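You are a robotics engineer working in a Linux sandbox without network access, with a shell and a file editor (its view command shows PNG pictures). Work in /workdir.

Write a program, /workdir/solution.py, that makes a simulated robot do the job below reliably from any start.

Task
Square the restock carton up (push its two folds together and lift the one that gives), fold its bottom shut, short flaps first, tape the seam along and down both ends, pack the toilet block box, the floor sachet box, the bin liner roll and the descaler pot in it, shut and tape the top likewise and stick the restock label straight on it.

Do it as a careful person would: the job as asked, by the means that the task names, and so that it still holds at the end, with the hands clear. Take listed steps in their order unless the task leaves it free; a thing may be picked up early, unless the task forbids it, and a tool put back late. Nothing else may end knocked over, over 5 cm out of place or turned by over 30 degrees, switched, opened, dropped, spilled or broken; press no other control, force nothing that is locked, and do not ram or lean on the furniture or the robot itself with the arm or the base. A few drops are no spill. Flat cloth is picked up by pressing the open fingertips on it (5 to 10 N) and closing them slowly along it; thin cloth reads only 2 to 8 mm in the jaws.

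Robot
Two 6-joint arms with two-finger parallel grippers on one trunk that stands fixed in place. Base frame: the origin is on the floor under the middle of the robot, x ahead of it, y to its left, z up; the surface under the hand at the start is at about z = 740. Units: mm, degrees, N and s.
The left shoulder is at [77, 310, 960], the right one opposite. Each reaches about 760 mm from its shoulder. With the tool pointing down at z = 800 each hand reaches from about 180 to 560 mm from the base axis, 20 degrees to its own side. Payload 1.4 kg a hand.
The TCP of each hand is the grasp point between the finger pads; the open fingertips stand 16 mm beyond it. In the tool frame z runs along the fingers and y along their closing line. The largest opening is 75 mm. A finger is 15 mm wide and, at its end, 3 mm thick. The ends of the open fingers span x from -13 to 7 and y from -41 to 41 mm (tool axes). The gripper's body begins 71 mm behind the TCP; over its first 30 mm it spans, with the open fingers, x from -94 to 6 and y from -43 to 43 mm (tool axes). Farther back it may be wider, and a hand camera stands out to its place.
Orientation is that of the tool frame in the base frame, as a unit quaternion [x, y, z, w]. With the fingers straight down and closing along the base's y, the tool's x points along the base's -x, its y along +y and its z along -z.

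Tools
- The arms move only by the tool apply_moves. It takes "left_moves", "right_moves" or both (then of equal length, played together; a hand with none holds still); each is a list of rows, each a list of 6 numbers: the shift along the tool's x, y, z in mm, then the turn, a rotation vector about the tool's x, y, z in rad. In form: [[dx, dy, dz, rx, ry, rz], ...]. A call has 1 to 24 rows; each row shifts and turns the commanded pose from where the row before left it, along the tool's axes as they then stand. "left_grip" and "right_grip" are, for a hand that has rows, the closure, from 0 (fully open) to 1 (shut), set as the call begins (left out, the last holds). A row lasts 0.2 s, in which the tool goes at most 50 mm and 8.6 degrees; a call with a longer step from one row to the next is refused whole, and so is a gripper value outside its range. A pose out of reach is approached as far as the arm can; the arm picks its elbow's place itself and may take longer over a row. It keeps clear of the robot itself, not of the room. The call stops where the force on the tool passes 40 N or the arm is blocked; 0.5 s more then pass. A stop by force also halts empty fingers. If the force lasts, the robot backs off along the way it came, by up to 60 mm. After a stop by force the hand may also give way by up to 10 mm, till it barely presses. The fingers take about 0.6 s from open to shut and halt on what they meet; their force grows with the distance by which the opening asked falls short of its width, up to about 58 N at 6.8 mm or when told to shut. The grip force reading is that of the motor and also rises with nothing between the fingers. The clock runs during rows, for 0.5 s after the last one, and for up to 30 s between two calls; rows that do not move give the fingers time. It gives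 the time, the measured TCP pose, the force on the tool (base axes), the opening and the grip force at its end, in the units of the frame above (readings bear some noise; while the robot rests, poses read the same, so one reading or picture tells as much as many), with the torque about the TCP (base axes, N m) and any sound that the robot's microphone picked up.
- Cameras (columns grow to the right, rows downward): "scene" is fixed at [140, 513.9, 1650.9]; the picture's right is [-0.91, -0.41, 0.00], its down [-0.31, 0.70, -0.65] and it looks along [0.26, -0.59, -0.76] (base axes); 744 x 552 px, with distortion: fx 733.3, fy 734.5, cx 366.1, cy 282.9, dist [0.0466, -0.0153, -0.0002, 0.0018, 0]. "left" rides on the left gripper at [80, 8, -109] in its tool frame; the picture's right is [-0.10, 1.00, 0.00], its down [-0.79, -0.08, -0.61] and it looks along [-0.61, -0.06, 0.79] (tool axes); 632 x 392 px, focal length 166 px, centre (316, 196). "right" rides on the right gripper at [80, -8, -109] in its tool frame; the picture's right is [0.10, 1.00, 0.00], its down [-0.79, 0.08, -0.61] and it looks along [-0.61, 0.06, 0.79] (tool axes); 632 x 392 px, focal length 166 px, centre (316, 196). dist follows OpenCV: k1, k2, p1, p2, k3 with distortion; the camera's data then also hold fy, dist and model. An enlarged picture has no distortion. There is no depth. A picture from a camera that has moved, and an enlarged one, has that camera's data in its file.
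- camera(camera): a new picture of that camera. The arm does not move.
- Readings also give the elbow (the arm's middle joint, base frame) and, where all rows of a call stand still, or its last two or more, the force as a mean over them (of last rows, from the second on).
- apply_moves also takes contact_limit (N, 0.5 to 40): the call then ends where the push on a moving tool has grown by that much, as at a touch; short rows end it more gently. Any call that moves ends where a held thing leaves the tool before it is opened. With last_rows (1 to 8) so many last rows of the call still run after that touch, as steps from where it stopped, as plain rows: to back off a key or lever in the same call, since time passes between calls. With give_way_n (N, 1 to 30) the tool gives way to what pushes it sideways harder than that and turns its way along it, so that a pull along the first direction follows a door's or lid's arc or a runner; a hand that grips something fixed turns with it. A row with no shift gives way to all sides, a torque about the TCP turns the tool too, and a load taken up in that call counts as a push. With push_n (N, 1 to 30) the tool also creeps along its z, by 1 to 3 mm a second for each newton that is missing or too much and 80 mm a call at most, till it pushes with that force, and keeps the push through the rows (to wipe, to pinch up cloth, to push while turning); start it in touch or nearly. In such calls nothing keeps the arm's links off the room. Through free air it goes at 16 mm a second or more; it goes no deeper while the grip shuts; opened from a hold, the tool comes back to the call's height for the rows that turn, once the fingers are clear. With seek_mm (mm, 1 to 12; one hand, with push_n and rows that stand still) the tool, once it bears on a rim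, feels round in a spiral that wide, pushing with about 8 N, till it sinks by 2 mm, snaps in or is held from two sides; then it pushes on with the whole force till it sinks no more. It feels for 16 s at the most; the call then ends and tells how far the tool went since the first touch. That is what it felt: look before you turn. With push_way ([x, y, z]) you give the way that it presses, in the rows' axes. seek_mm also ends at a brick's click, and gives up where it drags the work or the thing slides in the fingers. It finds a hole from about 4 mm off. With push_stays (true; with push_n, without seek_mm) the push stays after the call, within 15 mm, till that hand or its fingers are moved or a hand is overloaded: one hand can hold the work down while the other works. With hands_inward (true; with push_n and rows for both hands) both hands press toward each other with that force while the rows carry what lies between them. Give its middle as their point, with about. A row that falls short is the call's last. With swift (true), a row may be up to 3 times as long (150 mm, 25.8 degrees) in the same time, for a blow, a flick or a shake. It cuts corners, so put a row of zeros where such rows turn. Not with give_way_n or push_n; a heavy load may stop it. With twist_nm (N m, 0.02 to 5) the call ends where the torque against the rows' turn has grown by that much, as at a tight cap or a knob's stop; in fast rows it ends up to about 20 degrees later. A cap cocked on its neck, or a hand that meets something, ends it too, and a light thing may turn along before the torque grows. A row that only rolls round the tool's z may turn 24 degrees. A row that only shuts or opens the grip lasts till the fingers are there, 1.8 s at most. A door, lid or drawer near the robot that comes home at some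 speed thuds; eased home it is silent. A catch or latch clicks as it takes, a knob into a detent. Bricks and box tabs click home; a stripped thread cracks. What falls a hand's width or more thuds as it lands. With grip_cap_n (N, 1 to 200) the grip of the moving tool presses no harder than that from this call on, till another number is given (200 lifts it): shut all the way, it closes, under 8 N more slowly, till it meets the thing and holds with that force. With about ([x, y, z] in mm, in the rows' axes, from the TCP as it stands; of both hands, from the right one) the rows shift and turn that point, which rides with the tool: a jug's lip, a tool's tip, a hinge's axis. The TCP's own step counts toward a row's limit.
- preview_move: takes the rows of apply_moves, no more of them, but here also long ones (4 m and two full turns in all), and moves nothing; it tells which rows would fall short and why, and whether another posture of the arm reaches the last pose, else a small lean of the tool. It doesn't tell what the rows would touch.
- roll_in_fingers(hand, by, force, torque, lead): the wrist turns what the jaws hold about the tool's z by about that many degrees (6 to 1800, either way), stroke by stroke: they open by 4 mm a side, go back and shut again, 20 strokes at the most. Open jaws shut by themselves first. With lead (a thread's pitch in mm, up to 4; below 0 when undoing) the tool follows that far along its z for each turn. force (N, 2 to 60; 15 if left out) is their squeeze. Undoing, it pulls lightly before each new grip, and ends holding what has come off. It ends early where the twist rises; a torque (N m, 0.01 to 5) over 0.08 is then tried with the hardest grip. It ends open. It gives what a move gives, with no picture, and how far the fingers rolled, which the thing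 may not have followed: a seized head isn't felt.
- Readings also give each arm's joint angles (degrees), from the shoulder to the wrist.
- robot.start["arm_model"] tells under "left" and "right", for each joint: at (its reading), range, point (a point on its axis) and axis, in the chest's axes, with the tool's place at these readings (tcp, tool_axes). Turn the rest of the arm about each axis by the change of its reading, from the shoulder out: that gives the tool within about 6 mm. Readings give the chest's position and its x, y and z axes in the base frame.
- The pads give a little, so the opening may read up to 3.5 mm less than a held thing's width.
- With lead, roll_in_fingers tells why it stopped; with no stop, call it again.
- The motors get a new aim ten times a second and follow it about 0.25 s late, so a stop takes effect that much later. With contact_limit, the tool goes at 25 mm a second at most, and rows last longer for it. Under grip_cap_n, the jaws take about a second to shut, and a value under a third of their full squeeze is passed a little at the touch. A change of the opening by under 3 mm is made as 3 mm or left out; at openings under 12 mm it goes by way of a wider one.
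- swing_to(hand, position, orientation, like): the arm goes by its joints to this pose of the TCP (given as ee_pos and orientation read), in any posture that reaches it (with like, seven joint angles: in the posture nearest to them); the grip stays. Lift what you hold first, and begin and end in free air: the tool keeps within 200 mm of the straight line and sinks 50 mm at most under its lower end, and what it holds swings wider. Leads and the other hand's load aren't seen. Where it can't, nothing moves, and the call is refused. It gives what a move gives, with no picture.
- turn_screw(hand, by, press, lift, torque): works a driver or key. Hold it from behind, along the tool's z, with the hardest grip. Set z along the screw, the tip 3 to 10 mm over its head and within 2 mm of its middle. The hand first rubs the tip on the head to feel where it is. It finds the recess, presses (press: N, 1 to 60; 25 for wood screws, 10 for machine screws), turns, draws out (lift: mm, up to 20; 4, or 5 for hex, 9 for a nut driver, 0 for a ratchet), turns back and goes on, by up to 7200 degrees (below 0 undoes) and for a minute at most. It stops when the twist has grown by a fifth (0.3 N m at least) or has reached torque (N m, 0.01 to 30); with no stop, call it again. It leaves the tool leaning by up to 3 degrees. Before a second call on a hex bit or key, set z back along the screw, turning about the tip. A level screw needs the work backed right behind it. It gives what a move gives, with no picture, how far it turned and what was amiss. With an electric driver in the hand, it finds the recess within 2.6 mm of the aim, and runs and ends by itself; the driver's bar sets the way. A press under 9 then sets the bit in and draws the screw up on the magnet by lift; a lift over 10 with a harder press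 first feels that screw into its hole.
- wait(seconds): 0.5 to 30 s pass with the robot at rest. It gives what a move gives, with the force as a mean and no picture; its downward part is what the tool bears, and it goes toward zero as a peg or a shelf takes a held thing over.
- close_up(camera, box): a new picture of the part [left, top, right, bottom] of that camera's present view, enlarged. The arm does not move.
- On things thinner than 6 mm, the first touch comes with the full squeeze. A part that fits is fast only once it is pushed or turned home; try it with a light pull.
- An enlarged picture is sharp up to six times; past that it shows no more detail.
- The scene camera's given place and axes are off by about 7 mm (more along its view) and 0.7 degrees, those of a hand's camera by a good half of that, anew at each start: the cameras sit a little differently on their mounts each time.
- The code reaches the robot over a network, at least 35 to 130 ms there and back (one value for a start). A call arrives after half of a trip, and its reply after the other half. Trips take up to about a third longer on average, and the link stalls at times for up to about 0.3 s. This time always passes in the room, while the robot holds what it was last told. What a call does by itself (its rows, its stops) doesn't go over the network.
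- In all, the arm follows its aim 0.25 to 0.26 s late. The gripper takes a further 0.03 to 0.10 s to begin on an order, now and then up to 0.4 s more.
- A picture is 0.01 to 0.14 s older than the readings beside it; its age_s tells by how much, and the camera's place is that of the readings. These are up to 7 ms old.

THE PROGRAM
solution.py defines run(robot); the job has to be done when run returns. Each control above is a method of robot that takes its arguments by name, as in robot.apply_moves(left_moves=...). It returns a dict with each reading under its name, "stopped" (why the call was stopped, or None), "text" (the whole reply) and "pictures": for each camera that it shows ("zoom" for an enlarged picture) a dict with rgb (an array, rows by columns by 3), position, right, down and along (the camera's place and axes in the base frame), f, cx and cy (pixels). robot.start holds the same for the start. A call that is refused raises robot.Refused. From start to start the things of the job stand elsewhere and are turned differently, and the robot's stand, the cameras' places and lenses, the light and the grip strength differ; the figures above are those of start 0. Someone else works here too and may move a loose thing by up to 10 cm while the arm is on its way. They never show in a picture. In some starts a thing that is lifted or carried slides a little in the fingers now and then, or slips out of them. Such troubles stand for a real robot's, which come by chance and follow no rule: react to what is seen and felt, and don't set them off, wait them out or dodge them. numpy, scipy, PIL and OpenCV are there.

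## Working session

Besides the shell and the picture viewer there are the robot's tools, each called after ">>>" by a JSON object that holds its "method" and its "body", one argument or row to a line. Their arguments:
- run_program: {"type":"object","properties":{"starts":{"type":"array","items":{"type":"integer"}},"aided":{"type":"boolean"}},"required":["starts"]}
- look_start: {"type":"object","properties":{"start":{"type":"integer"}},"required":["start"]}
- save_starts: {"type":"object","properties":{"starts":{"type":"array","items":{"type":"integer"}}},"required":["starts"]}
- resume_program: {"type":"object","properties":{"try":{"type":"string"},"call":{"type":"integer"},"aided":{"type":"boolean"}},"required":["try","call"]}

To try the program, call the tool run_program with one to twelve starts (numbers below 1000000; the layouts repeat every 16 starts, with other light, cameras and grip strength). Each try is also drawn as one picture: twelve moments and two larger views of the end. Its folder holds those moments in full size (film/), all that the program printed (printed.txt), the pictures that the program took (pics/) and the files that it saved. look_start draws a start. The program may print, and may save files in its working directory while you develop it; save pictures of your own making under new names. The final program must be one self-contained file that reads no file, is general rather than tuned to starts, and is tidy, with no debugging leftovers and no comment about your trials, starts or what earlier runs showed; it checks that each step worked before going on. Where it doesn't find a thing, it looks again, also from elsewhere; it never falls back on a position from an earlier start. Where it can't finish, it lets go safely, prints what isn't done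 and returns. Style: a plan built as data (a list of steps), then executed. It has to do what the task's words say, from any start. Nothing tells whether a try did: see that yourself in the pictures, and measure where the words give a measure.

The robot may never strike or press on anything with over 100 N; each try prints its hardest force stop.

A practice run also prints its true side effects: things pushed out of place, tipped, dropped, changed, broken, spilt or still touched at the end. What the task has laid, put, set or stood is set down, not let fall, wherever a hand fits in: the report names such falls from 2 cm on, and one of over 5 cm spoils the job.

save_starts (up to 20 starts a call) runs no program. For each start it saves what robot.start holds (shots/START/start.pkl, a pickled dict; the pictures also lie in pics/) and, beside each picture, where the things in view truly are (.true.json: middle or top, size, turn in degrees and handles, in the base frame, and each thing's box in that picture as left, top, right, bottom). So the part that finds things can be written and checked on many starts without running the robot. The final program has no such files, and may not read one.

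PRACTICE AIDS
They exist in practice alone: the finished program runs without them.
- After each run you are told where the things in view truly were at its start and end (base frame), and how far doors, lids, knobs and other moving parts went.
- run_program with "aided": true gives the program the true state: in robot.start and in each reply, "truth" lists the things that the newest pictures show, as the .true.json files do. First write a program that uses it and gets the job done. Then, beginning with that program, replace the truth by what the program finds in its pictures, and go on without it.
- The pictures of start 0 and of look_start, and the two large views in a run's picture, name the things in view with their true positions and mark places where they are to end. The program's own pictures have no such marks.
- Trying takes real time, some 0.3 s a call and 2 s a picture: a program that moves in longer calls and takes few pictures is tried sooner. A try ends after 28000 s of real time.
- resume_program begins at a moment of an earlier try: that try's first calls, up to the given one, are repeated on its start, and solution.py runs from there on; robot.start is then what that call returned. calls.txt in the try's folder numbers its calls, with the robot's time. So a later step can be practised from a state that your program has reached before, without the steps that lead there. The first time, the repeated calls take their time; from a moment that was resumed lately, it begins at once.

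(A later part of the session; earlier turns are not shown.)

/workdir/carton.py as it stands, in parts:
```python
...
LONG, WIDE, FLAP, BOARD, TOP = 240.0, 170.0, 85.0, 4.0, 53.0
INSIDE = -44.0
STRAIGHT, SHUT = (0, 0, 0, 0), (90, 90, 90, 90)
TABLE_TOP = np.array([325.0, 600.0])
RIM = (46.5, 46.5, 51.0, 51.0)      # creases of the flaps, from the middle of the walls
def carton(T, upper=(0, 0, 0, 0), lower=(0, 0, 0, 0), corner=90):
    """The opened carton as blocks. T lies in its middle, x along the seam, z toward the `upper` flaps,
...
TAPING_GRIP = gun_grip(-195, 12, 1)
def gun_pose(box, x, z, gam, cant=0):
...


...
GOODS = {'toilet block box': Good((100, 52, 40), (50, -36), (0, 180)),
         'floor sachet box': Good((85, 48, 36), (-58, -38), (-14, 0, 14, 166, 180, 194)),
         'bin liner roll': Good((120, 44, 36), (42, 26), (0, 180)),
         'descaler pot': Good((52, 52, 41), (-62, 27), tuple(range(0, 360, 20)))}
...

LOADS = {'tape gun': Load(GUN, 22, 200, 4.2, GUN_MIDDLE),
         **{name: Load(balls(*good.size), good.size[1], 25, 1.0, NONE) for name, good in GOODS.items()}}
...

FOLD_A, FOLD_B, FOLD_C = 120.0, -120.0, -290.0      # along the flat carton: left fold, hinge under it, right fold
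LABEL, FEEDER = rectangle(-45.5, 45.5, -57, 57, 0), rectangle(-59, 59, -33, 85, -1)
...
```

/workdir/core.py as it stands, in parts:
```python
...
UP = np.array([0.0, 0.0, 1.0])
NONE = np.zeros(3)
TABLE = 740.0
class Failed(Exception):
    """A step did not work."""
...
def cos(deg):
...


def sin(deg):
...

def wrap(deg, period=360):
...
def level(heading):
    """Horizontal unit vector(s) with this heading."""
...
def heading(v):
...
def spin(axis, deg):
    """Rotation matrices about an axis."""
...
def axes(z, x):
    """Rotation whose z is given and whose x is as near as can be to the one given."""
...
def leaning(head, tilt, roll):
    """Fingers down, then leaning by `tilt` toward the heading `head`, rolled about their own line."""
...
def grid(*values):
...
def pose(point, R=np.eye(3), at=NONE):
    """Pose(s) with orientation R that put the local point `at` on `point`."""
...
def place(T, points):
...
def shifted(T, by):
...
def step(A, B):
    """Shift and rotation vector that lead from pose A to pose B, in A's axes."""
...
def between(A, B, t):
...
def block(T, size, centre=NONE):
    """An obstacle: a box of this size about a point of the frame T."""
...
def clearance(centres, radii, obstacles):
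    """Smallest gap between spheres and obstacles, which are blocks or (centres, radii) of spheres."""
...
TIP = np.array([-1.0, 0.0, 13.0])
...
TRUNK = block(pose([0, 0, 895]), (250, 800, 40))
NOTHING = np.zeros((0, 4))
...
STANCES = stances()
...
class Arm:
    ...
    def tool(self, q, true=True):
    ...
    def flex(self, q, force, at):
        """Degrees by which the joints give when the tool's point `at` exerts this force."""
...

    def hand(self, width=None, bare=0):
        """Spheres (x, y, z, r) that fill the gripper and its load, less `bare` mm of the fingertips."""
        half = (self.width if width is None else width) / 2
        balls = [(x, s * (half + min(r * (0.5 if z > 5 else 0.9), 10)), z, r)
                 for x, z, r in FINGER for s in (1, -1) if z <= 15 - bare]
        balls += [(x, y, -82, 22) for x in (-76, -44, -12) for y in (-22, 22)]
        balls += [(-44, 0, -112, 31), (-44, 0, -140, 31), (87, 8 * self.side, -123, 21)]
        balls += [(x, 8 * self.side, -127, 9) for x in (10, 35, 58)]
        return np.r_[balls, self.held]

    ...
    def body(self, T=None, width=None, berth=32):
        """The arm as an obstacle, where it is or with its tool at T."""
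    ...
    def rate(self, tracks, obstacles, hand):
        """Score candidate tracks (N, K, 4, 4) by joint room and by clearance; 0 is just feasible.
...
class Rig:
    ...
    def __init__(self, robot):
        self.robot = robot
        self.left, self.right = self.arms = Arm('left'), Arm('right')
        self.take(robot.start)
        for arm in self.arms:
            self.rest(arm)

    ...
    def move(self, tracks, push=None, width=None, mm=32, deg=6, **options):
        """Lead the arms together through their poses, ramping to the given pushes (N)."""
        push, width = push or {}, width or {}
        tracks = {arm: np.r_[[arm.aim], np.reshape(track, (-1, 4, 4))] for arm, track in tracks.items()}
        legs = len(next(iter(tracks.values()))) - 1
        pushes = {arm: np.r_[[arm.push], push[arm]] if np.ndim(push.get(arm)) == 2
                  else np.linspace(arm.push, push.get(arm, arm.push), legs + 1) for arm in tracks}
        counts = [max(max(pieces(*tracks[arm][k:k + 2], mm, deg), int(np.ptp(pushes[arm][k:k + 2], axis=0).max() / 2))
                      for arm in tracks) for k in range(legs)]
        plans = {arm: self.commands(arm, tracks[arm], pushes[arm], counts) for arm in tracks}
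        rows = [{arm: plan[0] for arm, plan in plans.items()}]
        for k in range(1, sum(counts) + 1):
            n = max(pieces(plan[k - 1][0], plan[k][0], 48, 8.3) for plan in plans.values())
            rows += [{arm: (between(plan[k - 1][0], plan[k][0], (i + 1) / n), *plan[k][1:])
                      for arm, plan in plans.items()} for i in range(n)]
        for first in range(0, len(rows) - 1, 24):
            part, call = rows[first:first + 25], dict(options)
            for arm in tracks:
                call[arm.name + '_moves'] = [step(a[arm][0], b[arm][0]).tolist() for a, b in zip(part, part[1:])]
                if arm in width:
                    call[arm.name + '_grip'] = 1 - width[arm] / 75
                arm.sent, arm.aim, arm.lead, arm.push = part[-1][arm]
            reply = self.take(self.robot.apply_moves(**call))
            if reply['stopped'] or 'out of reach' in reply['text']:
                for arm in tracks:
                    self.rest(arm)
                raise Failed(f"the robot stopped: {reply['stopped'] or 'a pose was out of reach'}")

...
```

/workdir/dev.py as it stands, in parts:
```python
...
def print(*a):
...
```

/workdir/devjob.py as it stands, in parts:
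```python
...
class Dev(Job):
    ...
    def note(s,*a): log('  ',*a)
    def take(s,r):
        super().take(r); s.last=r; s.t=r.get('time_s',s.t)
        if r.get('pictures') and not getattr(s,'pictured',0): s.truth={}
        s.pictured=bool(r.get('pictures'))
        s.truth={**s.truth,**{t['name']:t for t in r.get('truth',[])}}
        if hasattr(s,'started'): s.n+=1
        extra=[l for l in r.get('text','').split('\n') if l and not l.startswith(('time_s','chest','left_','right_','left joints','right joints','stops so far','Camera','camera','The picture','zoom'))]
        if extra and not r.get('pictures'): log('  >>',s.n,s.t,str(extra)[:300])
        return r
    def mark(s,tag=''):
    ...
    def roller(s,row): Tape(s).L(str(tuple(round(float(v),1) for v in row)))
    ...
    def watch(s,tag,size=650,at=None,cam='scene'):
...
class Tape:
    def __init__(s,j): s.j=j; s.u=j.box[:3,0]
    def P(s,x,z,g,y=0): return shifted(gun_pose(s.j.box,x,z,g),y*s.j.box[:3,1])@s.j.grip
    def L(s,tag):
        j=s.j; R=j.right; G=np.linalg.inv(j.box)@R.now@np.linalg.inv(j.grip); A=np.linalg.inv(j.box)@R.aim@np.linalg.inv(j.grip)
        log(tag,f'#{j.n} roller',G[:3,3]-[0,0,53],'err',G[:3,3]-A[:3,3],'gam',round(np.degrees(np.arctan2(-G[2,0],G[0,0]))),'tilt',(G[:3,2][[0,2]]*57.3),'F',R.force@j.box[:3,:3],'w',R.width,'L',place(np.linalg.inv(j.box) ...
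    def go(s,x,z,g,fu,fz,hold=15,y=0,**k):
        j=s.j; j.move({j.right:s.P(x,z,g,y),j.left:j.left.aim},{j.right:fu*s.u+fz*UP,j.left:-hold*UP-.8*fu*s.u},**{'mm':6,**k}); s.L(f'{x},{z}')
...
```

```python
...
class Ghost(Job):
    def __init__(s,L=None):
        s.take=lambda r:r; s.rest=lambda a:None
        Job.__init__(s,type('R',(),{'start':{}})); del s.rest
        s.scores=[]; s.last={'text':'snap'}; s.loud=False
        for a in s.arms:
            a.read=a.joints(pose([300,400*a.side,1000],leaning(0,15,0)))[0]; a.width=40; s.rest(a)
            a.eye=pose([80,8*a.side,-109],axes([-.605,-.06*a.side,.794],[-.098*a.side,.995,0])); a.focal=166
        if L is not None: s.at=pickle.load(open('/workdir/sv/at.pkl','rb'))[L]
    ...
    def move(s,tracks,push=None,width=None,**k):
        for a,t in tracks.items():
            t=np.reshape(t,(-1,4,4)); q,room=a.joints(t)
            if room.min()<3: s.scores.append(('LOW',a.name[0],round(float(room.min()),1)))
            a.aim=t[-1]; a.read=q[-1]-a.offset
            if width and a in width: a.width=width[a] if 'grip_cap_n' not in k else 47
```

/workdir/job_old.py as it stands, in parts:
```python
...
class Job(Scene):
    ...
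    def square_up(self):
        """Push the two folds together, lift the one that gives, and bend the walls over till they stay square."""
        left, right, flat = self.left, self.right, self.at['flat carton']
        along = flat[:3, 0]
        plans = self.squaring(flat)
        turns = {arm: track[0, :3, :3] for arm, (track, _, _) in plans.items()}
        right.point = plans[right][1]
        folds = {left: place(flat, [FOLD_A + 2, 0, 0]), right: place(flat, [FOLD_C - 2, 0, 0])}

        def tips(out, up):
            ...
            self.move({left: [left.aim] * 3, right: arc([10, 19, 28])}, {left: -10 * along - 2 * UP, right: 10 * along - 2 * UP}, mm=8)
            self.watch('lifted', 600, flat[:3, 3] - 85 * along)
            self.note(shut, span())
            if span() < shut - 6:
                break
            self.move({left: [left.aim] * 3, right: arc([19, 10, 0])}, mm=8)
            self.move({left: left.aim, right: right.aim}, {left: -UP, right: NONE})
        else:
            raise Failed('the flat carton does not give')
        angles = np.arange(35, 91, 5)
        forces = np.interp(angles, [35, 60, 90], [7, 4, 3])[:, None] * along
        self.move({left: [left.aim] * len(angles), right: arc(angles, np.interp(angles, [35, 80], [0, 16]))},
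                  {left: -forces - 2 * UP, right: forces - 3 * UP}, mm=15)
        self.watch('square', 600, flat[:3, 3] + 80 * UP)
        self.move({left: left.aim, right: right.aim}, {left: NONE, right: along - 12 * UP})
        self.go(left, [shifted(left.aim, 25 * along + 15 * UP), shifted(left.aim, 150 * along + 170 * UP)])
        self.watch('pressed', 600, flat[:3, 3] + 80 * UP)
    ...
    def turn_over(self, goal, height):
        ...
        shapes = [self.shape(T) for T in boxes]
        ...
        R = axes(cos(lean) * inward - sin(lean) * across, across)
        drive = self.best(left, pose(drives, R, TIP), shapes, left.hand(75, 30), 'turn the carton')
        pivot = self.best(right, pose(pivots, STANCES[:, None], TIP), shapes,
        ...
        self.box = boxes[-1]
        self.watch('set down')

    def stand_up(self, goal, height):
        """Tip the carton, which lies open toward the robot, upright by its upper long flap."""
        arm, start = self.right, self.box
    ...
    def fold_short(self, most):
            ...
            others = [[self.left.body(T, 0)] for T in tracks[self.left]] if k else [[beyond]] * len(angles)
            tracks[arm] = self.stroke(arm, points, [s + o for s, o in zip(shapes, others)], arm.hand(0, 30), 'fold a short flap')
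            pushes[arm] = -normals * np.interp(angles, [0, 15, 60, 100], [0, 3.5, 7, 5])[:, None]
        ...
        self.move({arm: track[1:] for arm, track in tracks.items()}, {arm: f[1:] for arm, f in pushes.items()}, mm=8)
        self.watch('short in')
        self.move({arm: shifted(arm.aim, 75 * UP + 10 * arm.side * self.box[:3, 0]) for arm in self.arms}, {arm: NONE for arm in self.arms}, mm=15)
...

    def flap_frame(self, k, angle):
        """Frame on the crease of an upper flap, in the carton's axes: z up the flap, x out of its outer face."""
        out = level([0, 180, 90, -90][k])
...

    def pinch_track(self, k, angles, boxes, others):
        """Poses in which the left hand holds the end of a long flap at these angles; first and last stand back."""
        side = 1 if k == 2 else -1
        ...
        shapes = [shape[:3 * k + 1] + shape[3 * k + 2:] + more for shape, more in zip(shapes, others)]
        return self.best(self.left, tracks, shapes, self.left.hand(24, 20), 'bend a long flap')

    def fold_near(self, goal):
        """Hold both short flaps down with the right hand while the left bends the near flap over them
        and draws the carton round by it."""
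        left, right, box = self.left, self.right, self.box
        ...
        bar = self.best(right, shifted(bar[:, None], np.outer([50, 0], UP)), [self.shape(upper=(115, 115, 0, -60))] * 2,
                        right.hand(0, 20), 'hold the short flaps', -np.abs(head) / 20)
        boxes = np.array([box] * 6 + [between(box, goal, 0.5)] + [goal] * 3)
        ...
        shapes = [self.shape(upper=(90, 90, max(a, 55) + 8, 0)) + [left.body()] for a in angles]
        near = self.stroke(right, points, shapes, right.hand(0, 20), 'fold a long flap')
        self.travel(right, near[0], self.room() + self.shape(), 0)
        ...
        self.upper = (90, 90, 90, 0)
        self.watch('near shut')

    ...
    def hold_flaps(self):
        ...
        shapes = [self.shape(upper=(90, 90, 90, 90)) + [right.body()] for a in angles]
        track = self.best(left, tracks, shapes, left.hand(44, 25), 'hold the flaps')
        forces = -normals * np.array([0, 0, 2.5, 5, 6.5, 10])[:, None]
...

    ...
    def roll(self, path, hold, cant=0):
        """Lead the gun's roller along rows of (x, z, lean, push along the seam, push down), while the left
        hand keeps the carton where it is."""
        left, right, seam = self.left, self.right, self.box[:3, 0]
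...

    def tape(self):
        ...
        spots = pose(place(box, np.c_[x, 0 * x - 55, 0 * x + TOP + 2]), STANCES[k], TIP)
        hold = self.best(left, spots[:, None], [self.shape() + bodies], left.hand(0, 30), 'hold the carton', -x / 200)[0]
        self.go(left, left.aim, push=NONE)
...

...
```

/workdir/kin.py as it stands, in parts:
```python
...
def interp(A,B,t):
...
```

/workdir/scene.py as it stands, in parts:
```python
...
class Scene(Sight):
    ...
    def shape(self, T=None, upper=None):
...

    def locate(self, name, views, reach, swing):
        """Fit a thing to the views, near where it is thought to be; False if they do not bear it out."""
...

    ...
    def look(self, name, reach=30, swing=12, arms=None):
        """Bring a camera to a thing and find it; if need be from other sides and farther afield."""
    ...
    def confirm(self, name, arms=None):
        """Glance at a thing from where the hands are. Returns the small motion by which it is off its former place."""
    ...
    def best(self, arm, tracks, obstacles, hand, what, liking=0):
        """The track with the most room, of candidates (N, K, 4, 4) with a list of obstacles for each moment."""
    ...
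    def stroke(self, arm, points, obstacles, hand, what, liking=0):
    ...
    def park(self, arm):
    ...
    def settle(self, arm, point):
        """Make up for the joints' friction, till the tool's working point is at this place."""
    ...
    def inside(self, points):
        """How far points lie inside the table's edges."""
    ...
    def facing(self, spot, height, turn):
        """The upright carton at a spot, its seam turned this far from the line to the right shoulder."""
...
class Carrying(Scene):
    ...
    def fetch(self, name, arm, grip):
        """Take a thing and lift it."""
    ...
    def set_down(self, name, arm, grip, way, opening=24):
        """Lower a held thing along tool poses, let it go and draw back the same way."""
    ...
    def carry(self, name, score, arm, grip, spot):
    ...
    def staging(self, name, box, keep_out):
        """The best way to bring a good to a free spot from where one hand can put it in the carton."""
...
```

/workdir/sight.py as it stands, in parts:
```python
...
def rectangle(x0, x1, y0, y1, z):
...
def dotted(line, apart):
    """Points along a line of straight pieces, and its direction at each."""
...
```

```bash
cd /workdir && cat > job.py <<'E'
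from scene import *


class Opening(Carrying):
    """Making room, squaring the carton up and turning it."""

    def shove(self, name, goal, grips, force):
        """Move a thing over the table with two fingertips, each pressing at a point of it in a direction."""
        path = np.array([between(self.at[name], goal, t) for t in np.r_[0, np.linspace(0, 1, 5), 1]])
        gaps = np.r_[28, np.zeros(5), 28][:, None]
        tracks, pushes = {}, {}
        for arm, (point, way) in zip(self.arms, grips):
            ways = path[:, :3, :3] @ way
            others = [[self.left.body(T, 0, 55)] for T in tracks[self.left]] if tracks else [
                [block(T, (400, 600, 2000), [point[0] - 250, 0, 0])] for T in path]
            shapes = [self.shape(T) + other for T, other in zip(path, others)]
            tracks[arm] = self.stroke(arm, place(path, point) - gaps * ways, shapes, arm.hand(0, 30), f'move the {name}', STANCES[:, :, 2] @ ways[3] * 2)
            pushes[arm] = force * ways
        for arm in self.arms:
            self.reach(arm, tracks[arm][0], 0)
        self.move({arm: track[1] for arm, track in tracks.items()}, mm=8)
        self.move({arm: track[1:6] for arm, track in tracks.items()}, {arm: push[1:6] for arm, push in pushes.items()}, mm=12, deg=4)
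        self.move({arm: track[[5, 6]] for arm, track in tracks.items()}, {arm: np.zeros((2, 3)) for arm in self.arms}, mm=10)
        self.at[name] = goal
        self.watch('shoved', 700, goal[:3, 3])
        self.look(name, 50, 20)

    def move_carton(self, goal):
        self.shove('carton', goal, [([side * (LONG / 2 + 4), 0, 20], [-side, 0, 0]) for side in (1, -1)], 8)

    def squaring(self, flat, *but):
        """For each hand: the best track along which to open a flat carton, the point that does it, and its score."""
        along, near = flat[:3, 0], flat[:3, 1]
        inward, away, flip = grid([24, 30, 36, 43], np.arange(-10, 51, 6), [1, -1])
        arc = np.array([0, 30, 60, 90, 115, 140])
        paths = {self.left: [[FOLD_A + 3, 0, 1]] * 2, self.right: np.c_[FOLD_B - 175 * cos(arc), 0 * arc, 7 + 165 * sin(arc)]}
        plans = {}
        for arm, path in paths.items():
            way = -UP - arm.side * np.outer(np.tan(np.radians(inward)), along) - np.outer(np.tan(np.radians(away)), near)
            point = TIP - np.outer(flip, [0, 20, 0]) * (arm is self.right)
            tracks = pose(place(flat, path), axes(way, flip[:, None] * near)[:, None], point[:, None])
            scores = arm.rate(tracks, [[TRUNK, *self.room('flat carton', *but)]] * len(path), arm.hand(40 * (arm is self.right), 35))
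            liking = -np.abs(away - 16) / 80 - np.abs(inward - (43 if arm is self.left else 30)) / 25
            k = np.argmax(np.where(scores > 0, scores.clip(None, 1) + liking, scores - 9))
            plans[arm] = tracks[k], point[k], scores[k]
        return plans

    def make_room(self):
        """Choose where the carton is to stand, clear the goods from there and slide the flat carton within reach."""
        flat, fixed = self.at['flat carton'], self.room('flat carton', *GOODS)[1:]
        spots = np.transpose(grid(np.arange(400, 490, 10), np.arange(-190, -80, 10), [TABLE + 60]))
        lack = (140 - self.inside(spots)).clip(0) + (200 - clearance(spots[:, None], 0, fixed)).clip(0)
        self.station = spots[np.argmin(2 * lack + np.linalg.norm(spots[:, :2] - STATION, axis=1)), :2]
        x, y, turn = grid(*[np.arange(-200, 201, 25)] * 2, np.arange(-45, 46, 15))
        poses = pose(flat[:3, 3] + np.c_[x, y, 0 * x], spin(UP, turn) @ flat[:3, :3])
        rim = dotted(rectangle(FOLD_C, FOLD_A, -136, 136, 4), 60)[0]
        away = np.linalg.norm(place(poses, rim) - place(flat, rim), axis=-1).mean(1)
        free = (clearance(place(poses, rim), 0, fixed) > 25) & (self.inside(place(poses, rim)).min(1) > -20) | (away < 1)
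        for goal in poses[free][np.argsort(away[free])]:
            plans = self.squaring(goal, *GOODS)
            if min(score for _, _, score in plans.values()) > (0.4 if np.allclose(goal, flat) else 0.7):
                break
        else:
            raise Failed('there is no place to square the carton up')
        self.note('station', self.station, 'flat', step(flat, goal), [plan[2] for plan in plans.values()])
        keep_out = self.keep_out() + [self.left.body(plans[self.left][0][0], 0, 15)]
        keep_out += [block(between(flat, goal, t), (430, 290, 200), [-85, 0, 0]) for t in np.linspace(0, 1, 4)]
        keep_out += [block(goal, (300, 330, 200), [-5, -20, 0])]
        for name in GOODS:
            balls = LOADS[name].balls
            if clearance(place(self.at[name], balls[:, :3]), balls[:, 3], keep_out) < 0:
                self.carry(name, *self.staging(name, self.facing(self.station, UPRIGHT, PACKING), keep_out))
        if not np.allclose(goal, flat):
            self.shove('flat carton', goal, [([x, 0, 12], -UP) for x in (70, -90)], 7)

    def square_up(self):
        """Push the two folds together, lift the one that gives, and bend the walls over till they stay square."""
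        left, right = self.arms
        plans = self.squaring(self.at['flat carton'])
        self.note('square', 'both', 'score', min(plan[2] for plan in plans.values()))
        if min(score for _, _, score in plans.values()) <= 0:
            raise Failed('the hands cannot reach the folds')
        for arm, (track, _, _) in plans.items():
            self.reach(arm, shifted(track[0], 70 * UP), 40 * (arm is right))
        self.confirm('flat carton')
        flat, right.point = self.at['flat carton'], plans[right][1]
        along, turns = flat[:3, 0], {arm: track[0, :3, :3] for arm, (track, _, _) in plans.items()}
        folds = {left: place(flat, [FOLD_A + 2, 0, 0]), right: place(flat, [FOLD_C - 2, 0, 0])}

        def tips(out, up):
            return {arm: pose(folds[arm] + arm.side * out * along + up * UP, turns[arm], arm.point) for arm in self.arms}

        def arc(angles, lower=0):
            angles, lower = np.asarray(angles), np.asarray(lower)
            by = np.outer(172 - 172 * cos(angles) - 0.5 * lower, along) + np.outer(172 * sin(angles) + rise - lower, UP)
            return pose(folds[right] + by, turns[right], right.point)

        def squeeze(force):
            self.move({arm: arm.aim for arm in self.arms}, {left: -force * along - 2 * UP, right: force * along})

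        def span():
            return np.linalg.norm(left.tip - place(right.now, right.point))

        self.move({arm: [tips(18, 30)[arm], tips(18, -1)[arm]] for arm in self.arms}, mm=10)
        self.move(tips(18, -2), {arm: -3 * UP for arm in self.arms})
        for arm in self.arms:
            folds[arm][2] = place(arm.now, arm.point)[2]
        hardest = min(24, *[arm.strength(-arm.side * along) for arm in self.arms])
        self.note('table', *folds.values(), hardest)
        for rise in (8, 10, 6.5, 12, 5):
            self.move({left: tips(18, 0)[left], right: tips(18, rise + 4)[right]}, {left: -UP, right: NONE})
            self.move({left: tips(0, 0)[left], right: tips(6, rise)[right]}, mm=6)
            self.settle(right, folds[right] - 4 * along + rise * UP)
            squeeze(10)
            shut = span()
            squeeze(hardest)
            self.note(rise, place(right.now, right.point) - folds[right], shut, span())
            self.go(right, shifted(right.aim, 16 * UP), mm=3)
            self.move({left: [left.aim] * 3, right: arc([10, 19, 28])}, {left: -10 * along - 2 * UP, right: 10 * along - 2 * UP}, mm=8)
            self.watch('lifted', 600, flat[:3, 3] - 85 * along)
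            self.note(shut, span())
            if span() < shut - 6:
                break
            self.move({left: [left.aim] * 3, right: arc([19, 10, 0])}, mm=8)
            squeeze(0)
        else:
            raise Failed('the flat carton does not give')
        angles = np.arange(35, 91, 5)
        forces = np.interp(angles, [35, 60, 90], [7, 4, 3])[:, None] * along
        self.move({left: [left.aim] * len(angles), right: arc(angles, np.interp(angles, [35, 80], [0, 20]))},
                  {left: -forces - 2 * UP, right: forces - 3 * UP}, mm=15)
        self.move({left: left.aim, right: right.aim}, {left: NONE, right: along - 12 * UP})
        self.go(left, [shifted(left.aim, 20 * along + 25 * UP), shifted(left.aim, 130 * along + 170 * UP)])
        self.watch('pressed', 600, flat[:3, 3] + 80 * UP)
        self.go(right, shifted(arc(np.arange(95, 141, 5), 18), -10 * along), push=-5 * UP, mm=10)
        self.watch('over', 600, flat[:3, 3] + 80 * UP)
        self.go(right, shifted(arc(np.arange(135, 84, -5), 18), -10 * along), push=-2 * UP, mm=15)
        self.go(right, [shifted(right.aim, 25 * UP - 8 * along), shifted(right.aim, 55 * UP - 50 * along)], push=NONE, mm=12)
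        right.point = TIP
        del self.at['flat carton']
        self.box, self.corner = pose(place(flat, [-45, 0, WIDE / 2]), axes(flat[:3, 1], along)), 82
        self.look('carton', 50, 15)

    def stand_up(self, goal):
        """Tip the carton, which lies open toward the robot, upright by its upper long flap."""
        arm, start = self.right, self.box
        edge = np.array([0, WIDE / 2 + 2, TABLE - goal[2, 3]])
        here = pose(place(start, edge), start[:3, :3])
        there = pose(place(goal, edge), goal[:3, :3] @ spin([1, 0, 0], -90))
        pivots = np.array([here] * 4 + [shifted(here, 22 * UP), shifted(there, 22 * UP)] + [there] * 5)
        skew, flip = grid(np.arange(-45, 46, 15), [1, -1])
        corners = np.transpose(grid([-122, 122], [-87], [edge[2], 50]))
        plans = []
        for tip, top in zip(*grid([28, 36, 45], [62, 70, 80, 90])):
            angles = np.r_[0, 0, tip / 2, tip, tip, 50, 50, top, (top + 90) / 2, 90, 90]
            boxes = pivots @ pose(NONE, spin([1, 0, 0], angles), edge)
            loose = spin([-1, 0, 0], angles - angles.clip(tip, top))
            jaws = loose @ (spin([0, 1, 0], skew) @ axes(-UP, flip[:, None] * [1, 0, 0]))[:, None]
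            tracks = boxes @ pose([-WIDE / 2 * cos(self.corner), -WIDE / 2, RIM[3] + 62], jaws)
            tracks[:, [0, -1]] = tracks[:, [0, -1]] @ pose(-55 * UP)
            scores = arm.rate(tracks, [[TRUNK, *self.room(), *self.shape(T)[:-2]] for T in boxes], arm.hand(50))
            scores = np.minimum(scores, 0.5 + clearance(place(boxes, corners), 0, self.room()[1:]).min() / 30)
            merit = np.where(scores > 0, scores.clip(None, 0.8) - np.abs(skew) / 200 + (tip + top) / 150, scores - 9)
            plans.append((merit.max(), tracks[merit.argmax()], top))
            self.note(tip, top, scores[merit.argmax()], skew[merit.argmax()]) if merit.max() >= max(p[0] for p in plans) and 0 else None
        merit, track, top = max(plans, key=lambda plan: plan[0])
        self.note('stand up', 'right', 'score', merit, 'top', top, 'z', track[0, :3, 2].round(1))
        if merit < -1:
            raise Failed('the right hand cannot reach to stand the carton up')
        self.park(self.left)
        self.reach(arm, track[0], 60)
        track[:5] = self.confirm('carton', [arm]) @ track[:5]
        self.go(arm, track[1:4], mm=11)
        self.go(arm, arm.aim, width=0)
        self.watch('pinched')
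        if not 1 < arm.width < 7:
            raise Failed('the flap is not in the jaws')
        self.go(arm, track[4:7], mm=15, deg=4)
        self.go(arm, track[7], mm=10, deg=3)
        self.watch('tipped')
        self.go(arm, arm.aim, width=18)
        self.go(arm, track[8:10], mm=10)
        self.go(arm, arm.aim, width=44)
        self.go(arm, shifted(track[10], 10 * UP), mm=14)
        self.box, self.corner = goal, 90 if self.lower == SHUT else 86
        self.look('carton', 40, 15)

    def turn_over(self):
        """Clamp the carton between the hands by its end walls, give it a quarter turn and set it down on its side."""
        left, right = self.arms
        start = self.box @ pose(NONE, spin([1, 0, 0], 180))
        goal = self.facing(self.station + [35, 0], TABLE + WIDE / 2 + 2, 85)
        seam = start[:3, 0]
        part = np.r_[0, 0, 0, np.linspace(0, 1, 7), 1, 1]
        heights = np.r_[start[2, 3] + np.array([0, 0, 22, 38, 46, 46, 46, 42, 34, 22]), goal[2, 3] - 2, goal[2, 3]]
        spots = start[:2, 3] + part[:, None] * (goal[:2, 3] - start[:2, 3])
        turns = spin(UP, wrap(heading(goal[:3, 0]) - heading(seam)) * part) @ spin(seam, 90 * part)
        boxes = pose(np.c_[spots, heights], turns @ start[:3, :3])
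        shapes = [carton(T, STRAIGHT, SHUT) for T in boxes]
        inward = -boxes[:, :3, 0]
        reach = -inward * np.r_[LONG / 2 + 28, np.full(10, LONG / 2 + 5), LONG / 2 + 28][:, None]
        drives, pivots = place(boxes, [0, -30, 0]) + reach, place(boxes, [0, -58, 0]) - reach
        twist, first, last = grid(np.arange(0, 360, 15), np.arange(-40, 51, 10), np.arange(-40, 51, 10))
        across = (turns @ (spin(seam, twist) @ UP)[:, None, :, None])[..., 0]
        lean = (first[:, None] + (last - first)[:, None] * part)[..., None]
        R = axes(cos(lean) * inward - sin(lean) * across, across)
        drive = self.best(left, pose(drives, R, TIP), shapes, left.hand(75, 30), 'turn the carton')
        pivot = self.best(right, pose(pivots, STANCES[:, None], TIP), shapes,
                          right.hand(0, 50), 'turn the carton', STANCES[:, :, 2] @ -inward[5] / 3)
        self.reach(left, drive[0], 75)
        self.reach(right, pivot[0], 0)
        self.move({left: drive[1], right: pivot[1]}, mm=8)
        self.move({left: drive[1], right: pivot[1]}, {left: 8 * inward[1], right: -8 * inward[1]})
        self.move({left: drive[2:-2], right: pivot[2:-2]}, {left: 8 * inward[2:-2], right: -8 * inward[2:-2]}, mm=15, deg=4)
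        self.watch('turned')
        self.move({left: drive[-2], right: pivot[-2]}, mm=10)
        self.move({left: drive[-2], right: pivot[-2]}, {left: NONE, right: NONE})
        self.move({left: drive[-1], right: pivot[-1]}, mm=10)
        self.box, self.upper, self.lower = boxes[-1], STRAIGHT, SHUT
        self.watch('set down')
        self.look('carton', 50, 15)


class Closing(Opening):
    """Folding and taping the upper end of the carton."""

    def flap_frame(self, k, angle):
        """Frame on the crease of an upper flap, in the carton's axes: z up the flap, x out of its outer face."""
        out = level([0, 180, 90, -90][k])
        hinge = pose(out * (LONG, WIDE)[k // 2] / 2 + UP * RIM[k], axes(UP, out))
        return hinge @ pose(NONE, spin([0, -1, 0], angle))

    def flap_point(self, k, angles, radii, along=0):
        """Where a fingertip lies on the outside of an upper flap at these angles, and the flap's outward normals."""
        frames = self.box @ shifted(self.flap_frame(k, angles), [along, 0, 0])
        return frames[:, :3, 3] + 5 * frames[:, :3, 0] + np.reshape(radii, (-1, 1)) * frames[:, :3, 2], frames[:, :3, 0]

    def fold_short(self):
        """Bend both short flaps in, so far that they spring back to lie nearly flat."""
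        angles = np.r_[-15, np.linspace(0, 124, 10)]
        shapes = [self.shape(upper=(max(a, 0) + 10, max(a, 0) + 10, *self.upper[2:])) for a in angles]
        tracks, pushes = {}, {}
        for k, arm in enumerate(self.arms):
            beyond = block(self.box, (300, 300, 2000), [-arm.side * 130, 0, 0])
            points, normals = self.flap_point(k, angles, np.interp(angles, [0, 90], [70, 64]))
            others = [[self.left.body(T, 0)] for T in tracks[self.left]] if k else [[beyond]] * len(angles)
            tracks[arm] = self.stroke(arm, points, [s + o for s, o in zip(shapes, others)], arm.hand(0, 30), 'fold a short flap')
            pushes[arm] = -normals * np.interp(angles, [0, 15, 60, 100], [0, 3.5, 7, 5])[:, None]
        for arm in self.arms:
            self.reach(arm, tracks[arm][0], 0)
        self.move({arm: track[1:] for arm, track in tracks.items()}, {arm: f[1:] for arm, f in pushes.items()}, mm=8)
        self.watch('short in')
        self.move({arm: shifted(arm.aim, 75 * UP + 10 * arm.side * self.box[:3, 0]) for arm in self.arms}, dict.fromkeys(self.arms, NONE), mm=15)
        self.upper = (68, 68, 0, 0)
        self.watch('free')
        self.look('carton')

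    def pinch_track(self, k, angles, boxes, others):
        """Poses in which the left hand holds the end of a long flap at these angles; first and last stand back."""
        side = 1 if k == 2 else -1
        skew, flip = grid(np.arange(30, 91, 10), [1, -1])
        jaws = spin([side, 0, 0], skew) @ axes(-UP, flip[:, None] * [0, 1, 0])
        tracks = boxes @ self.flap_frame(k, np.array(angles)) @ pose([0, -100 * side, 64], jaws)[:, None]
        tracks[:, [0, -1]] = tracks[:, [0, -1]] @ pose(-60 * UP)
        shapes = [self.shape(T, (90, 90, *self.upper[2:])) for T in boxes]
        shapes = [shape[:3 * k + 1] + shape[3 * k + 2:] + more for shape, more in zip(shapes, others)]
        return self.best(self.left, tracks, shapes, self.left.hand(24, 20), 'bend a long flap')

    def pinch_flap(self, T):
        self.go(self.left, T, mm=15)
        self.go(self.left, T, width=0)
        if not 1 < self.left.width < 7:
            raise Failed('the flap is not in the jaws')

    def fold_near(self):
        """Hold both short flaps down with the right hand while the left bends the near flap over them
        and draws the carton round by it."""
        left, right, box = self.left, self.right, self.box
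        goal = self.facing(self.station, box[2, 3], TAPING)
        head = np.arange(-20, 21, 5)
        bar = pose(place(box, [56, -15, RIM[0] + 2]), leaning(heading(box[:3, 0]) + head, 39, 180), TIP)
        bar = self.best(right, shifted(bar[:, None], np.outer([50, 0], UP)), [self.shape(upper=(115, 115, 0, -60))] * 2,
                        right.hand(0, 20), 'hold the short flaps', -np.abs(head) / 20)
        boxes = np.array([box] * 6 + [between(box, goal, 0.5)] + [goal] * 3)
        track = self.pinch_track(2, [0, 0, 20, 38, 66, 38, 38, 38, 57, 57], boxes, [[right.body(bar[1], 0)]] * 4 + [[]] * 6)
        self.reach(left, track[0], 50)
        self.reach(right, bar[0], 0)
        self.pinch_flap(track[1])
        self.go(left, track[1], push=-7 * UP)
        self.go(right, bar[1], push=-3 * UP, mm=8)
        self.go(left, track[2:4], push=-6 * UP, mm=6, deg=3)
        self.go(right, shifted(bar[1] @ pose(-20 * UP), 80 * UP), push=NONE, mm=12)
        self.go(left, track[4], push=-5 * UP, mm=6, deg=3)
        self.watch('bent')
        self.go(left, track[5], push=NONE, mm=8, deg=4)
        self.go(left, track[6:8], mm=10, deg=3)
        self.box, self.corner = goal, 90
        self.go(left, track[8], push=-5 * UP, mm=6, deg=3)
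        self.upper = (88, 88, 55, 0)
        self.watch('turned')
        self.look('carton', arms=[right])
        angles = np.r_[30, 45, 57, 70, 80, 90]
        points, normals = self.flap_point(2, angles, 64, -70)
        forces = -normals * np.array([0, 0, 3, 5, 6, 9])[:, None]
        shapes = [self.shape(upper=(90, 90, max(a, 55) + 8, 0)) + [left.body()] for a in angles]
        near = self.stroke(right, points, shapes, right.hand(0, 20), 'fold a long flap')
        self.reach(right, near[0], 0)
        self.go(right, near[1:3], push=forces[1:3], mm=8)
        self.go(left, left.aim, push=NONE, width=30)
        self.go(left, track[9], mm=12)
        self.go(right, near[3:], push=forces[3:], mm=8)
        self.upper = (90, 90, 90, 0)
        self.watch('near shut')

    def fold_far(self):
        """Bend the far flap in and shut it with the open left hand, which then bears on both sides of the seam."""
        left, right = self.arms
        self.look('carton', arms=[left])
        box = self.box
        track = self.pinch_track(3, [0, 0, 25, 50, 70, 50, 36, 36], np.array([box] * 8), [[right.body()]] * 8)
        self.reach(left, track[0], 50)
        self.pinch_flap(track[1])
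        self.go(left, track[2:5], push=np.outer([-5, -5, -5], UP), mm=6, deg=3)
        self.watch('bent')
        self.go(left, track[5:7], push=NONE, mm=8, deg=4)
        self.go(left, left.aim, width=30)
        self.go(left, track[7], mm=12)
        self.upper = (90, 90, 90, 36)
        angles = np.r_[10, 30, 45, 60, 75, 90]
        points, normals = self.flap_point(3, angles, 64, 85)
        tilt, flip = grid(np.arange(0, 61, 10), [0, 180])
        tracks = pose(points + 22 * box[:3, 1] - 2 * normals, leaning(heading(box[:3, 0]) + 180, tilt, flip)[:, None], TIP)
        track = self.best(left, tracks, [self.shape(upper=SHUT) + [right.body()]] * 6, left.hand(44, 25), 'hold the flaps')
        forces = -normals * np.array([0, 0, 2.5, 5, 6.5, 10])[:, None]
        self.reach(left, track[0], 44)
        self.go(left, track[1:], push=forces[1:], mm=8)
        self.move({left: left.aim, right: right.aim}, {left: -15 * UP, right: NONE})
        self.go(right, shifted(right.aim, 40 * UP), mm=12)
        self.upper = SHUT
        self.watch('held')
        self.look('carton', arms=[right])

    def roll(self, path, hold, cant=0):
        """Lead the gun's roller along rows of (x, z, lean, push along the seam, push down), while the left
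        hand keeps the carton where it is."""
        left, right, seam = self.left, self.right, self.box[:3, 0]
        x, z, lean, along, down = np.transpose(path)
        self.move({right: gun_pose(self.box, x, z, lean, cant) @ TAPING_GRIP, left: [left.aim] * len(x)},
                  {right: np.outer(along, seam) - np.outer(down, UP), left: -np.outer(0.65 * along, seam) - hold * UP}, mm=7, deg=3)
        self.roller(path[-1])

    def tape(self):
        """Roll one strip up the near end wall, along the seam and down the far end wall, and cut it there."""
        left, right, box, rest = self.left, self.right, self.box, self.at['tape gun']
        self.fetch('tape gun', right, TAPING_GRIP)
        right.point = place(np.linalg.inv(TAPING_GRIP), NONE)
        self.reach(right, gun_pose(box, -160, -60, 80) @ TAPING_GRIP)
        self.roll([(-134, -60, 80, 0, 0), (-133, -60, 80, 5, 0), (-133, -12, 80, 5, -0.7)], 15)
        self.roll([(-133, -4, 82, 1.5, -0.7), (-130, 6, 84, 1, -0.5), (-122, 11, 87, 0.7, 0), (-114, 11, 90, 0.5, 0.5)], 15)
        self.roll([(-114, 11, 90, 0, 7), (10, 11, 95, 0.5, 7)], 12)
        ahead = [(10, 10, 95), (60, 10, 110), (112, 10, 128), (144, 0, 145), (134, -20, 155), (134, -62, 155), (140, -60, 115)]
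        bodies = [right.body(gun_pose(box, *row) @ TAPING_GRIP, berth=70) for row in ahead]
        x, k = grid([20, 60, 95], np.flatnonzero(STANCES[:, 2, 2] < -0.5))
        spots = pose(place(box, np.c_[x, 0 * x - 55, 0 * x + TOP + 2]), STANCES[k], TIP)
        hold = self.best(left, spots[:, None], [self.shape() + bodies], left.hand(0, 30), 'hold the carton', -x / 200)[0]
        self.go(left, left.aim, push=NONE)
        self.go(left, shifted(left.aim, 25 * UP + 10 * box[:3, 0]), mm=10)
        self.reach(left, shifted(hold, 25 * UP), 0)
        self.go(left, hold, mm=8)
        self.go(left, hold, push=-8 * UP)
        self.watch('half')
        self.roll([(114, 11, 128, 0.5, 7), (114, 11, 130, 0.5, 1)], 8)
        self.roll([(128, 11, 136, 0, 0.5), (143, 2, 145, 0, 0), (143, -18, 155, 0, 0)], 12, 3)
        self.roll([(136, -18, 155, 0, 0), (134, -18, 155, -4.5, 0), (134, -64, 155, -4.5, 0.5)], 15, 3)
        for lean in (130, 122, 114):
            self.roll([(max(136, 122 + 12 * cos(lean) + 28.6 * sin(lean)), -62, lean, -4.5, 0)], 15)
            if 'snap' in self.heard:
                break
        self.roll([(140, -60, lean, 0, 0), (160, -50, 125, 0, 0), (165, 35, 115, 0, 0)], 5)
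        self.go(left, left.aim, push=NONE)
        self.go(left, shifted(left.aim, 40 * UP), mm=10)
        self.watch('taped')
        self.park(left)
        self.set_down('tape gun', right, TAPING_GRIP, [shifted(rest @ TAPING_GRIP, 65 * UP), rest @ TAPING_GRIP], 38)
        self.look('carton', 40, 15)


class Job(Closing):
    """The whole job."""

    def labelling(self, box):
        """The best way to lay the label on the carton at this pose: its score, the arm and the grip."""
        tilt, skew, flip = grid([15, 22, 29, 36], np.arange(-45, 46, 15), [1, -1])
        grips = pose([0, -40, 0], spin(UP, skew) @ axes(np.c_[0 * tilt, cos(tilt), -sin(tilt)], flip[:, None] * [1, 0, 0]), TIP)
        picks, puts, ways = self.at['label'] @ grips, box @ LABEL_PLACE @ grips, []
        room = [[TRUNK, *self.room(), *self.shape(box)]] * 3
        for arm in self.arms:
            scores = np.minimum(*[arm.rate(np.stack([T @ pose(-50 * UP), T, shifted(T, 70 * UP)], 1), room, arm.hand(width, bare))
                                  for T, width, bare in ((picks, 24, 30), (puts, 10, 50))])
            scores = np.where(scores > 0, scores.clip(None, 0.9) - np.abs(skew) / 100 - np.abs(tilt - 25) / 100, scores - 1)
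            ways.append((scores.max(), arm, grips[scores.argmax()]))
        return max(ways, key=lambda way: way[0])

    def present(self):
        """Move the carton to where a hand can lay the label on it."""
        x, y, turn = grid([-40, 0, 40], [-80, -40, 0], [75, 90, 105])
        boxes = pose(np.c_[self.station + np.c_[x, y], 0 * x + UPRIGHT], spin(UP, turn))
        rim = place(boxes, dotted(rectangle(-122, 122, -87, 87, 0), 60)[0])
        boxes = boxes[(clearance(rim, 0, self.room()[1:]) > 20) & (self.inside(rim).min(1) > 0)]
        merits = [self.labelling(box)[0] - np.linalg.norm(step(self.box, box) * [1, 1, 1, 0, 0, 100]) / 600 for box in boxes]
        if merits and max(merits) > self.labelling(self.box)[0] + 0.1:
            self.move_carton(boxes[np.argmax(merits)])

    def rub(self, arm, points, others, force):
        """Press a fingertip along a line of points on the carton's top."""
        points = place(self.box @ LABEL_PLACE, np.c_[points, np.zeros(len(points))])
        spots = pose(points, STANCES[STANCES[:, 2, 2] < -0.6][:, None], TIP)
        track = self.best(arm, spots, [self.shape() + others] * len(points), arm.hand(0, 30), 'rub the label')
        self.reach(arm, shifted(track[0], 30 * UP), 0)
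        self.go(arm, track[0], mm=10)
        self.go(arm, track[0], push=-force * UP)
        self.go(arm, track, mm=12)

    def lift_off(self, arm):
        self.go(arm, arm.aim, push=NONE)
        self.go(arm, shifted(arm.aim, 40 * UP), mm=12)

    def stick_label(self):
        score, arm, grip = self.labelling(self.box)
        self.note('label', arm.name, 'score', score, grip[:3, 2])
        if score < -1:
            raise Failed('no hand can bring the label to the carton')
        other = self.other(arm)
        self.park(other)
        self.reach(arm, self.at['label'] @ grip @ pose(-50 * UP), 26)
        self.confirm('label', [arm])
        pick, put = self.at['label'] @ grip, self.box @ LABEL_PLACE @ grip
        self.go(arm, pick, mm=10)
        self.settle(arm, place(pick, TIP))
        self.go(arm, arm.aim, width=0)
        self.watch('pinched', 300, pick[:3, 3], arm.name)
        self.go(arm, shifted(pick, 90 * UP), mm=6)
        self.watch('peeled', 400, pick[:3, 3])
        self.watch('peeled2', 300, arm.tip, arm.name)
        x, y = grid([-30, 0, 30], [0, 40])
        arm.held = np.c_[place(np.linalg.inv(grip), np.c_[x, y, -35 - y / 2]), np.full(6, 25)]
        self.reach(arm, shifted(put, 95 * UP))
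        arm.held = NOTHING
        self.watch('over', 400)
        self.go(arm, shifted(put, 30 * UP), mm=8)
        self.watch('near', 400)
        self.go(arm, put, mm=6)
        self.watch('laid', 400)
        self.rub(other, [(0, 35), (0, 10)], [arm.body()], 6)
        self.go(arm, arm.aim, width=12)
        self.go(arm, put @ pose(-50 * UP), mm=8)
        self.watch('let go', 400)
        self.park(arm)
        self.lift_off(other)
        self.rub(other, [(0, 0), (0, -48), (30, -48), (30, 48), (-30, 48), (-30, -48)], [], 6)
        self.lift_off(other)
        self.park(other)
        self.watch('rubbed', 400)
E
python3 - <<'E'
c=open('/workdir/carton.py').read()
c=c.replace("STRAIGHT, SHUT =","UPRIGHT, ON_FLAPS = TABLE + TOP, TABLE + 136      # heights of its middle\nSTATION = np.array([445, -130])     # where both arms work best on it\nFOLDING, PACKING, TAPING = 75, 77, 112      # its seam's turns from the line to the right shoulder\nLABEL_PLACE = pose([0, 25, TOP + 3], spin(UP, 180))\nSTRAIGHT, SHUT =")
open('/workdir/carton.py','w').write(c)
s=open('/workdir/core.py').read()
s=s.replace('''    def hand(self, width=None''','''    def strength(self, way):
        """The hardest push that way for which the joints need not give so far that the arm counts as blocked."""
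        give = step(self.now, self.tool(self.q + self.flex(self.q, 20 * way, self.point)))
        return 20 * min(132 / np.linalg.norm(give[:3]), 0.44 / np.linalg.norm(give[3:]))

    def hand(self, width=None''')
s=s.replace("            reply = self.take(self.robot.apply_moves(**call))\n","            reply = self.take(self.robot.apply_moves(**call))\n            self.heard += ' '.join(line for line in reply['text'].splitlines() if 'heard' in line)\n")
s=s.replace("        push, width = push or {}, width or {}\n","        push, width, self.heard = push or {}, width or {}, ''\n")
s=s.replace("        self.robot = robot\n","        self.robot, self.heard = robot, ''\n")
open('/workdir/core.py','w').write(s)
d=open('/workdir/devjob.py').read()
d=d.replace("@np.linalg.inv(j.grip)","@np.linalg.inv(TAPING_GRIP)")
a=d.index("    def go(s,x,z,g,fu"); d=d[:a]
d=d.replace("    def P(s,x,z,g,y=0): return shifted(gun_pose(s.j.box,x,z,g),y*s.j.box[:3,1])@s.j.grip\n","")
d=d.replace("'L',place(np.linalg.inv(j.box),j.left.tip)); j.mark()","'L',place(np.linalg.inv(j.box),j.left.tip).round(),'rip',j.heard.count('rip'),'SNAP'*j.heard.count('snap')); j.mark()")
d=d.replace("'The picture','zoom'))]","'The picture','zoom')) and 'rip' not in l]")
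open('/workdir/devjob.py','w').write(d)
g=open('/workdir/ghost.py').read()
g=g.replace("s.scores=[]; s.last={'text':'snap'};","s.scores=[]; s.heard='snap';")
g=g.replace("if width and a in width: a.width=width[a] if 'grip_cap_n' not in k else 47","if width and a in width: a.width=width[a] or {25:47,200:20}.get(k.get('grip_cap_n'),3 if len(t)==1 else 0)")
g=g.replace("    def locate(s","    def settle(s,*a): pass\n    def locate(s")
open('/workdir/ghost.py','w').write(g)
E
grep -h "heard" runs/047_start0/log.txt | head -3
cat >> job.py <<'E'


PLAN = [
    ('make room', Job.make_room),
    ('square the carton up', Job.square_up),
    ('stand it on its top flaps', lambda job: job.stand_up(job.facing(job.station, ON_FLAPS, FOLDING))),
    ('lay the tape gun ready', Job.ready_gun),
    ('fold the short bottom flaps', Job.fold_short),
    ('fold the near bottom flap', Job.fold_near),
    ('fold the far bottom flap', Job.fold_far),
    ('tape the bottom', Job.tape),
    ('lay the carton on its side', Job.turn_over),
    ('stand it on its bottom', lambda job: job.stand_up(job.facing(job.station, UPRIGHT, PACKING))),
    ('pack the goods', Job.pack),
    ('fold the short top flaps', Job.fold_short),
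    ('fold the near top flap', Job.fold_near),
    ('fold the far top flap', Job.fold_far),
    ('tape the top', Job.tape),
    ('put the tape gun back', Job.return_gun),
    ('turn the carton for the label', Job.present),
    ('stick the label on', Job.stick_label)]
E
cat > g5.py <<'E'
from ghost import *
import time
for L in map(int,sys.argv[1:]):
    g=Ghost(L); print('== layout',L); t0=time.time(); o=[]
    for name,f in PLAN:
        g.scores=[]; t=time.time(); e=''
        try: f(g)
        except Failed as x: e=' FAILED '+str(x)
        s=[x for x in g.scores if x[0]!='LOW']; lo=[x[2] for x in g.scores if x[0]=='LOW']
        print('  ',name[:22].ljust(22),f'{time.time()-t:3.0f}s',*[f'{x[0][:5]}:{x[1]}{x[2]}' for x in s],f'LOW{min(lo)}' if lo else '',e,g.station if name=='make room' else '',flush=True)
        if e: break
E
python3 g5.py 0
```

```text
  >> 156 296.4 ['heard: rip']
  >> 159 298.4 ['heard: rip']
  >> 164 304.0 ['heard: snap']
== layout 0Traceback (most recent call last):
  File "/workdir/g5.py", line 7, in <module>
    try: f(g)
         ~^^^
  File "/workdir/job.py", line 65, in make_room
    self.note('station', self.station, 'flat', step(flat, goal), [plan[2] for plan in plans.values()])
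    ~~~~~~~~~^^^^^^^^^^^^^^^^^^^^^^^^^^^^^^^^^^^^^^^^^^^^^^^^^^^^^^^^^^^^^^^^^^^^^^^^^^^^^^^^^^^^^^^^^
  File "/workdir/ghost.py", line 16, in note
    if 'score' in a: s.scores.append((a[0],a[1][0],round(float(a[a.index('score')+1]),2)))
       ^^^^^^^^^^^^
ValueError: The truth value of an array with more than one element is ambiguous. Use a.any() or a.all()
```

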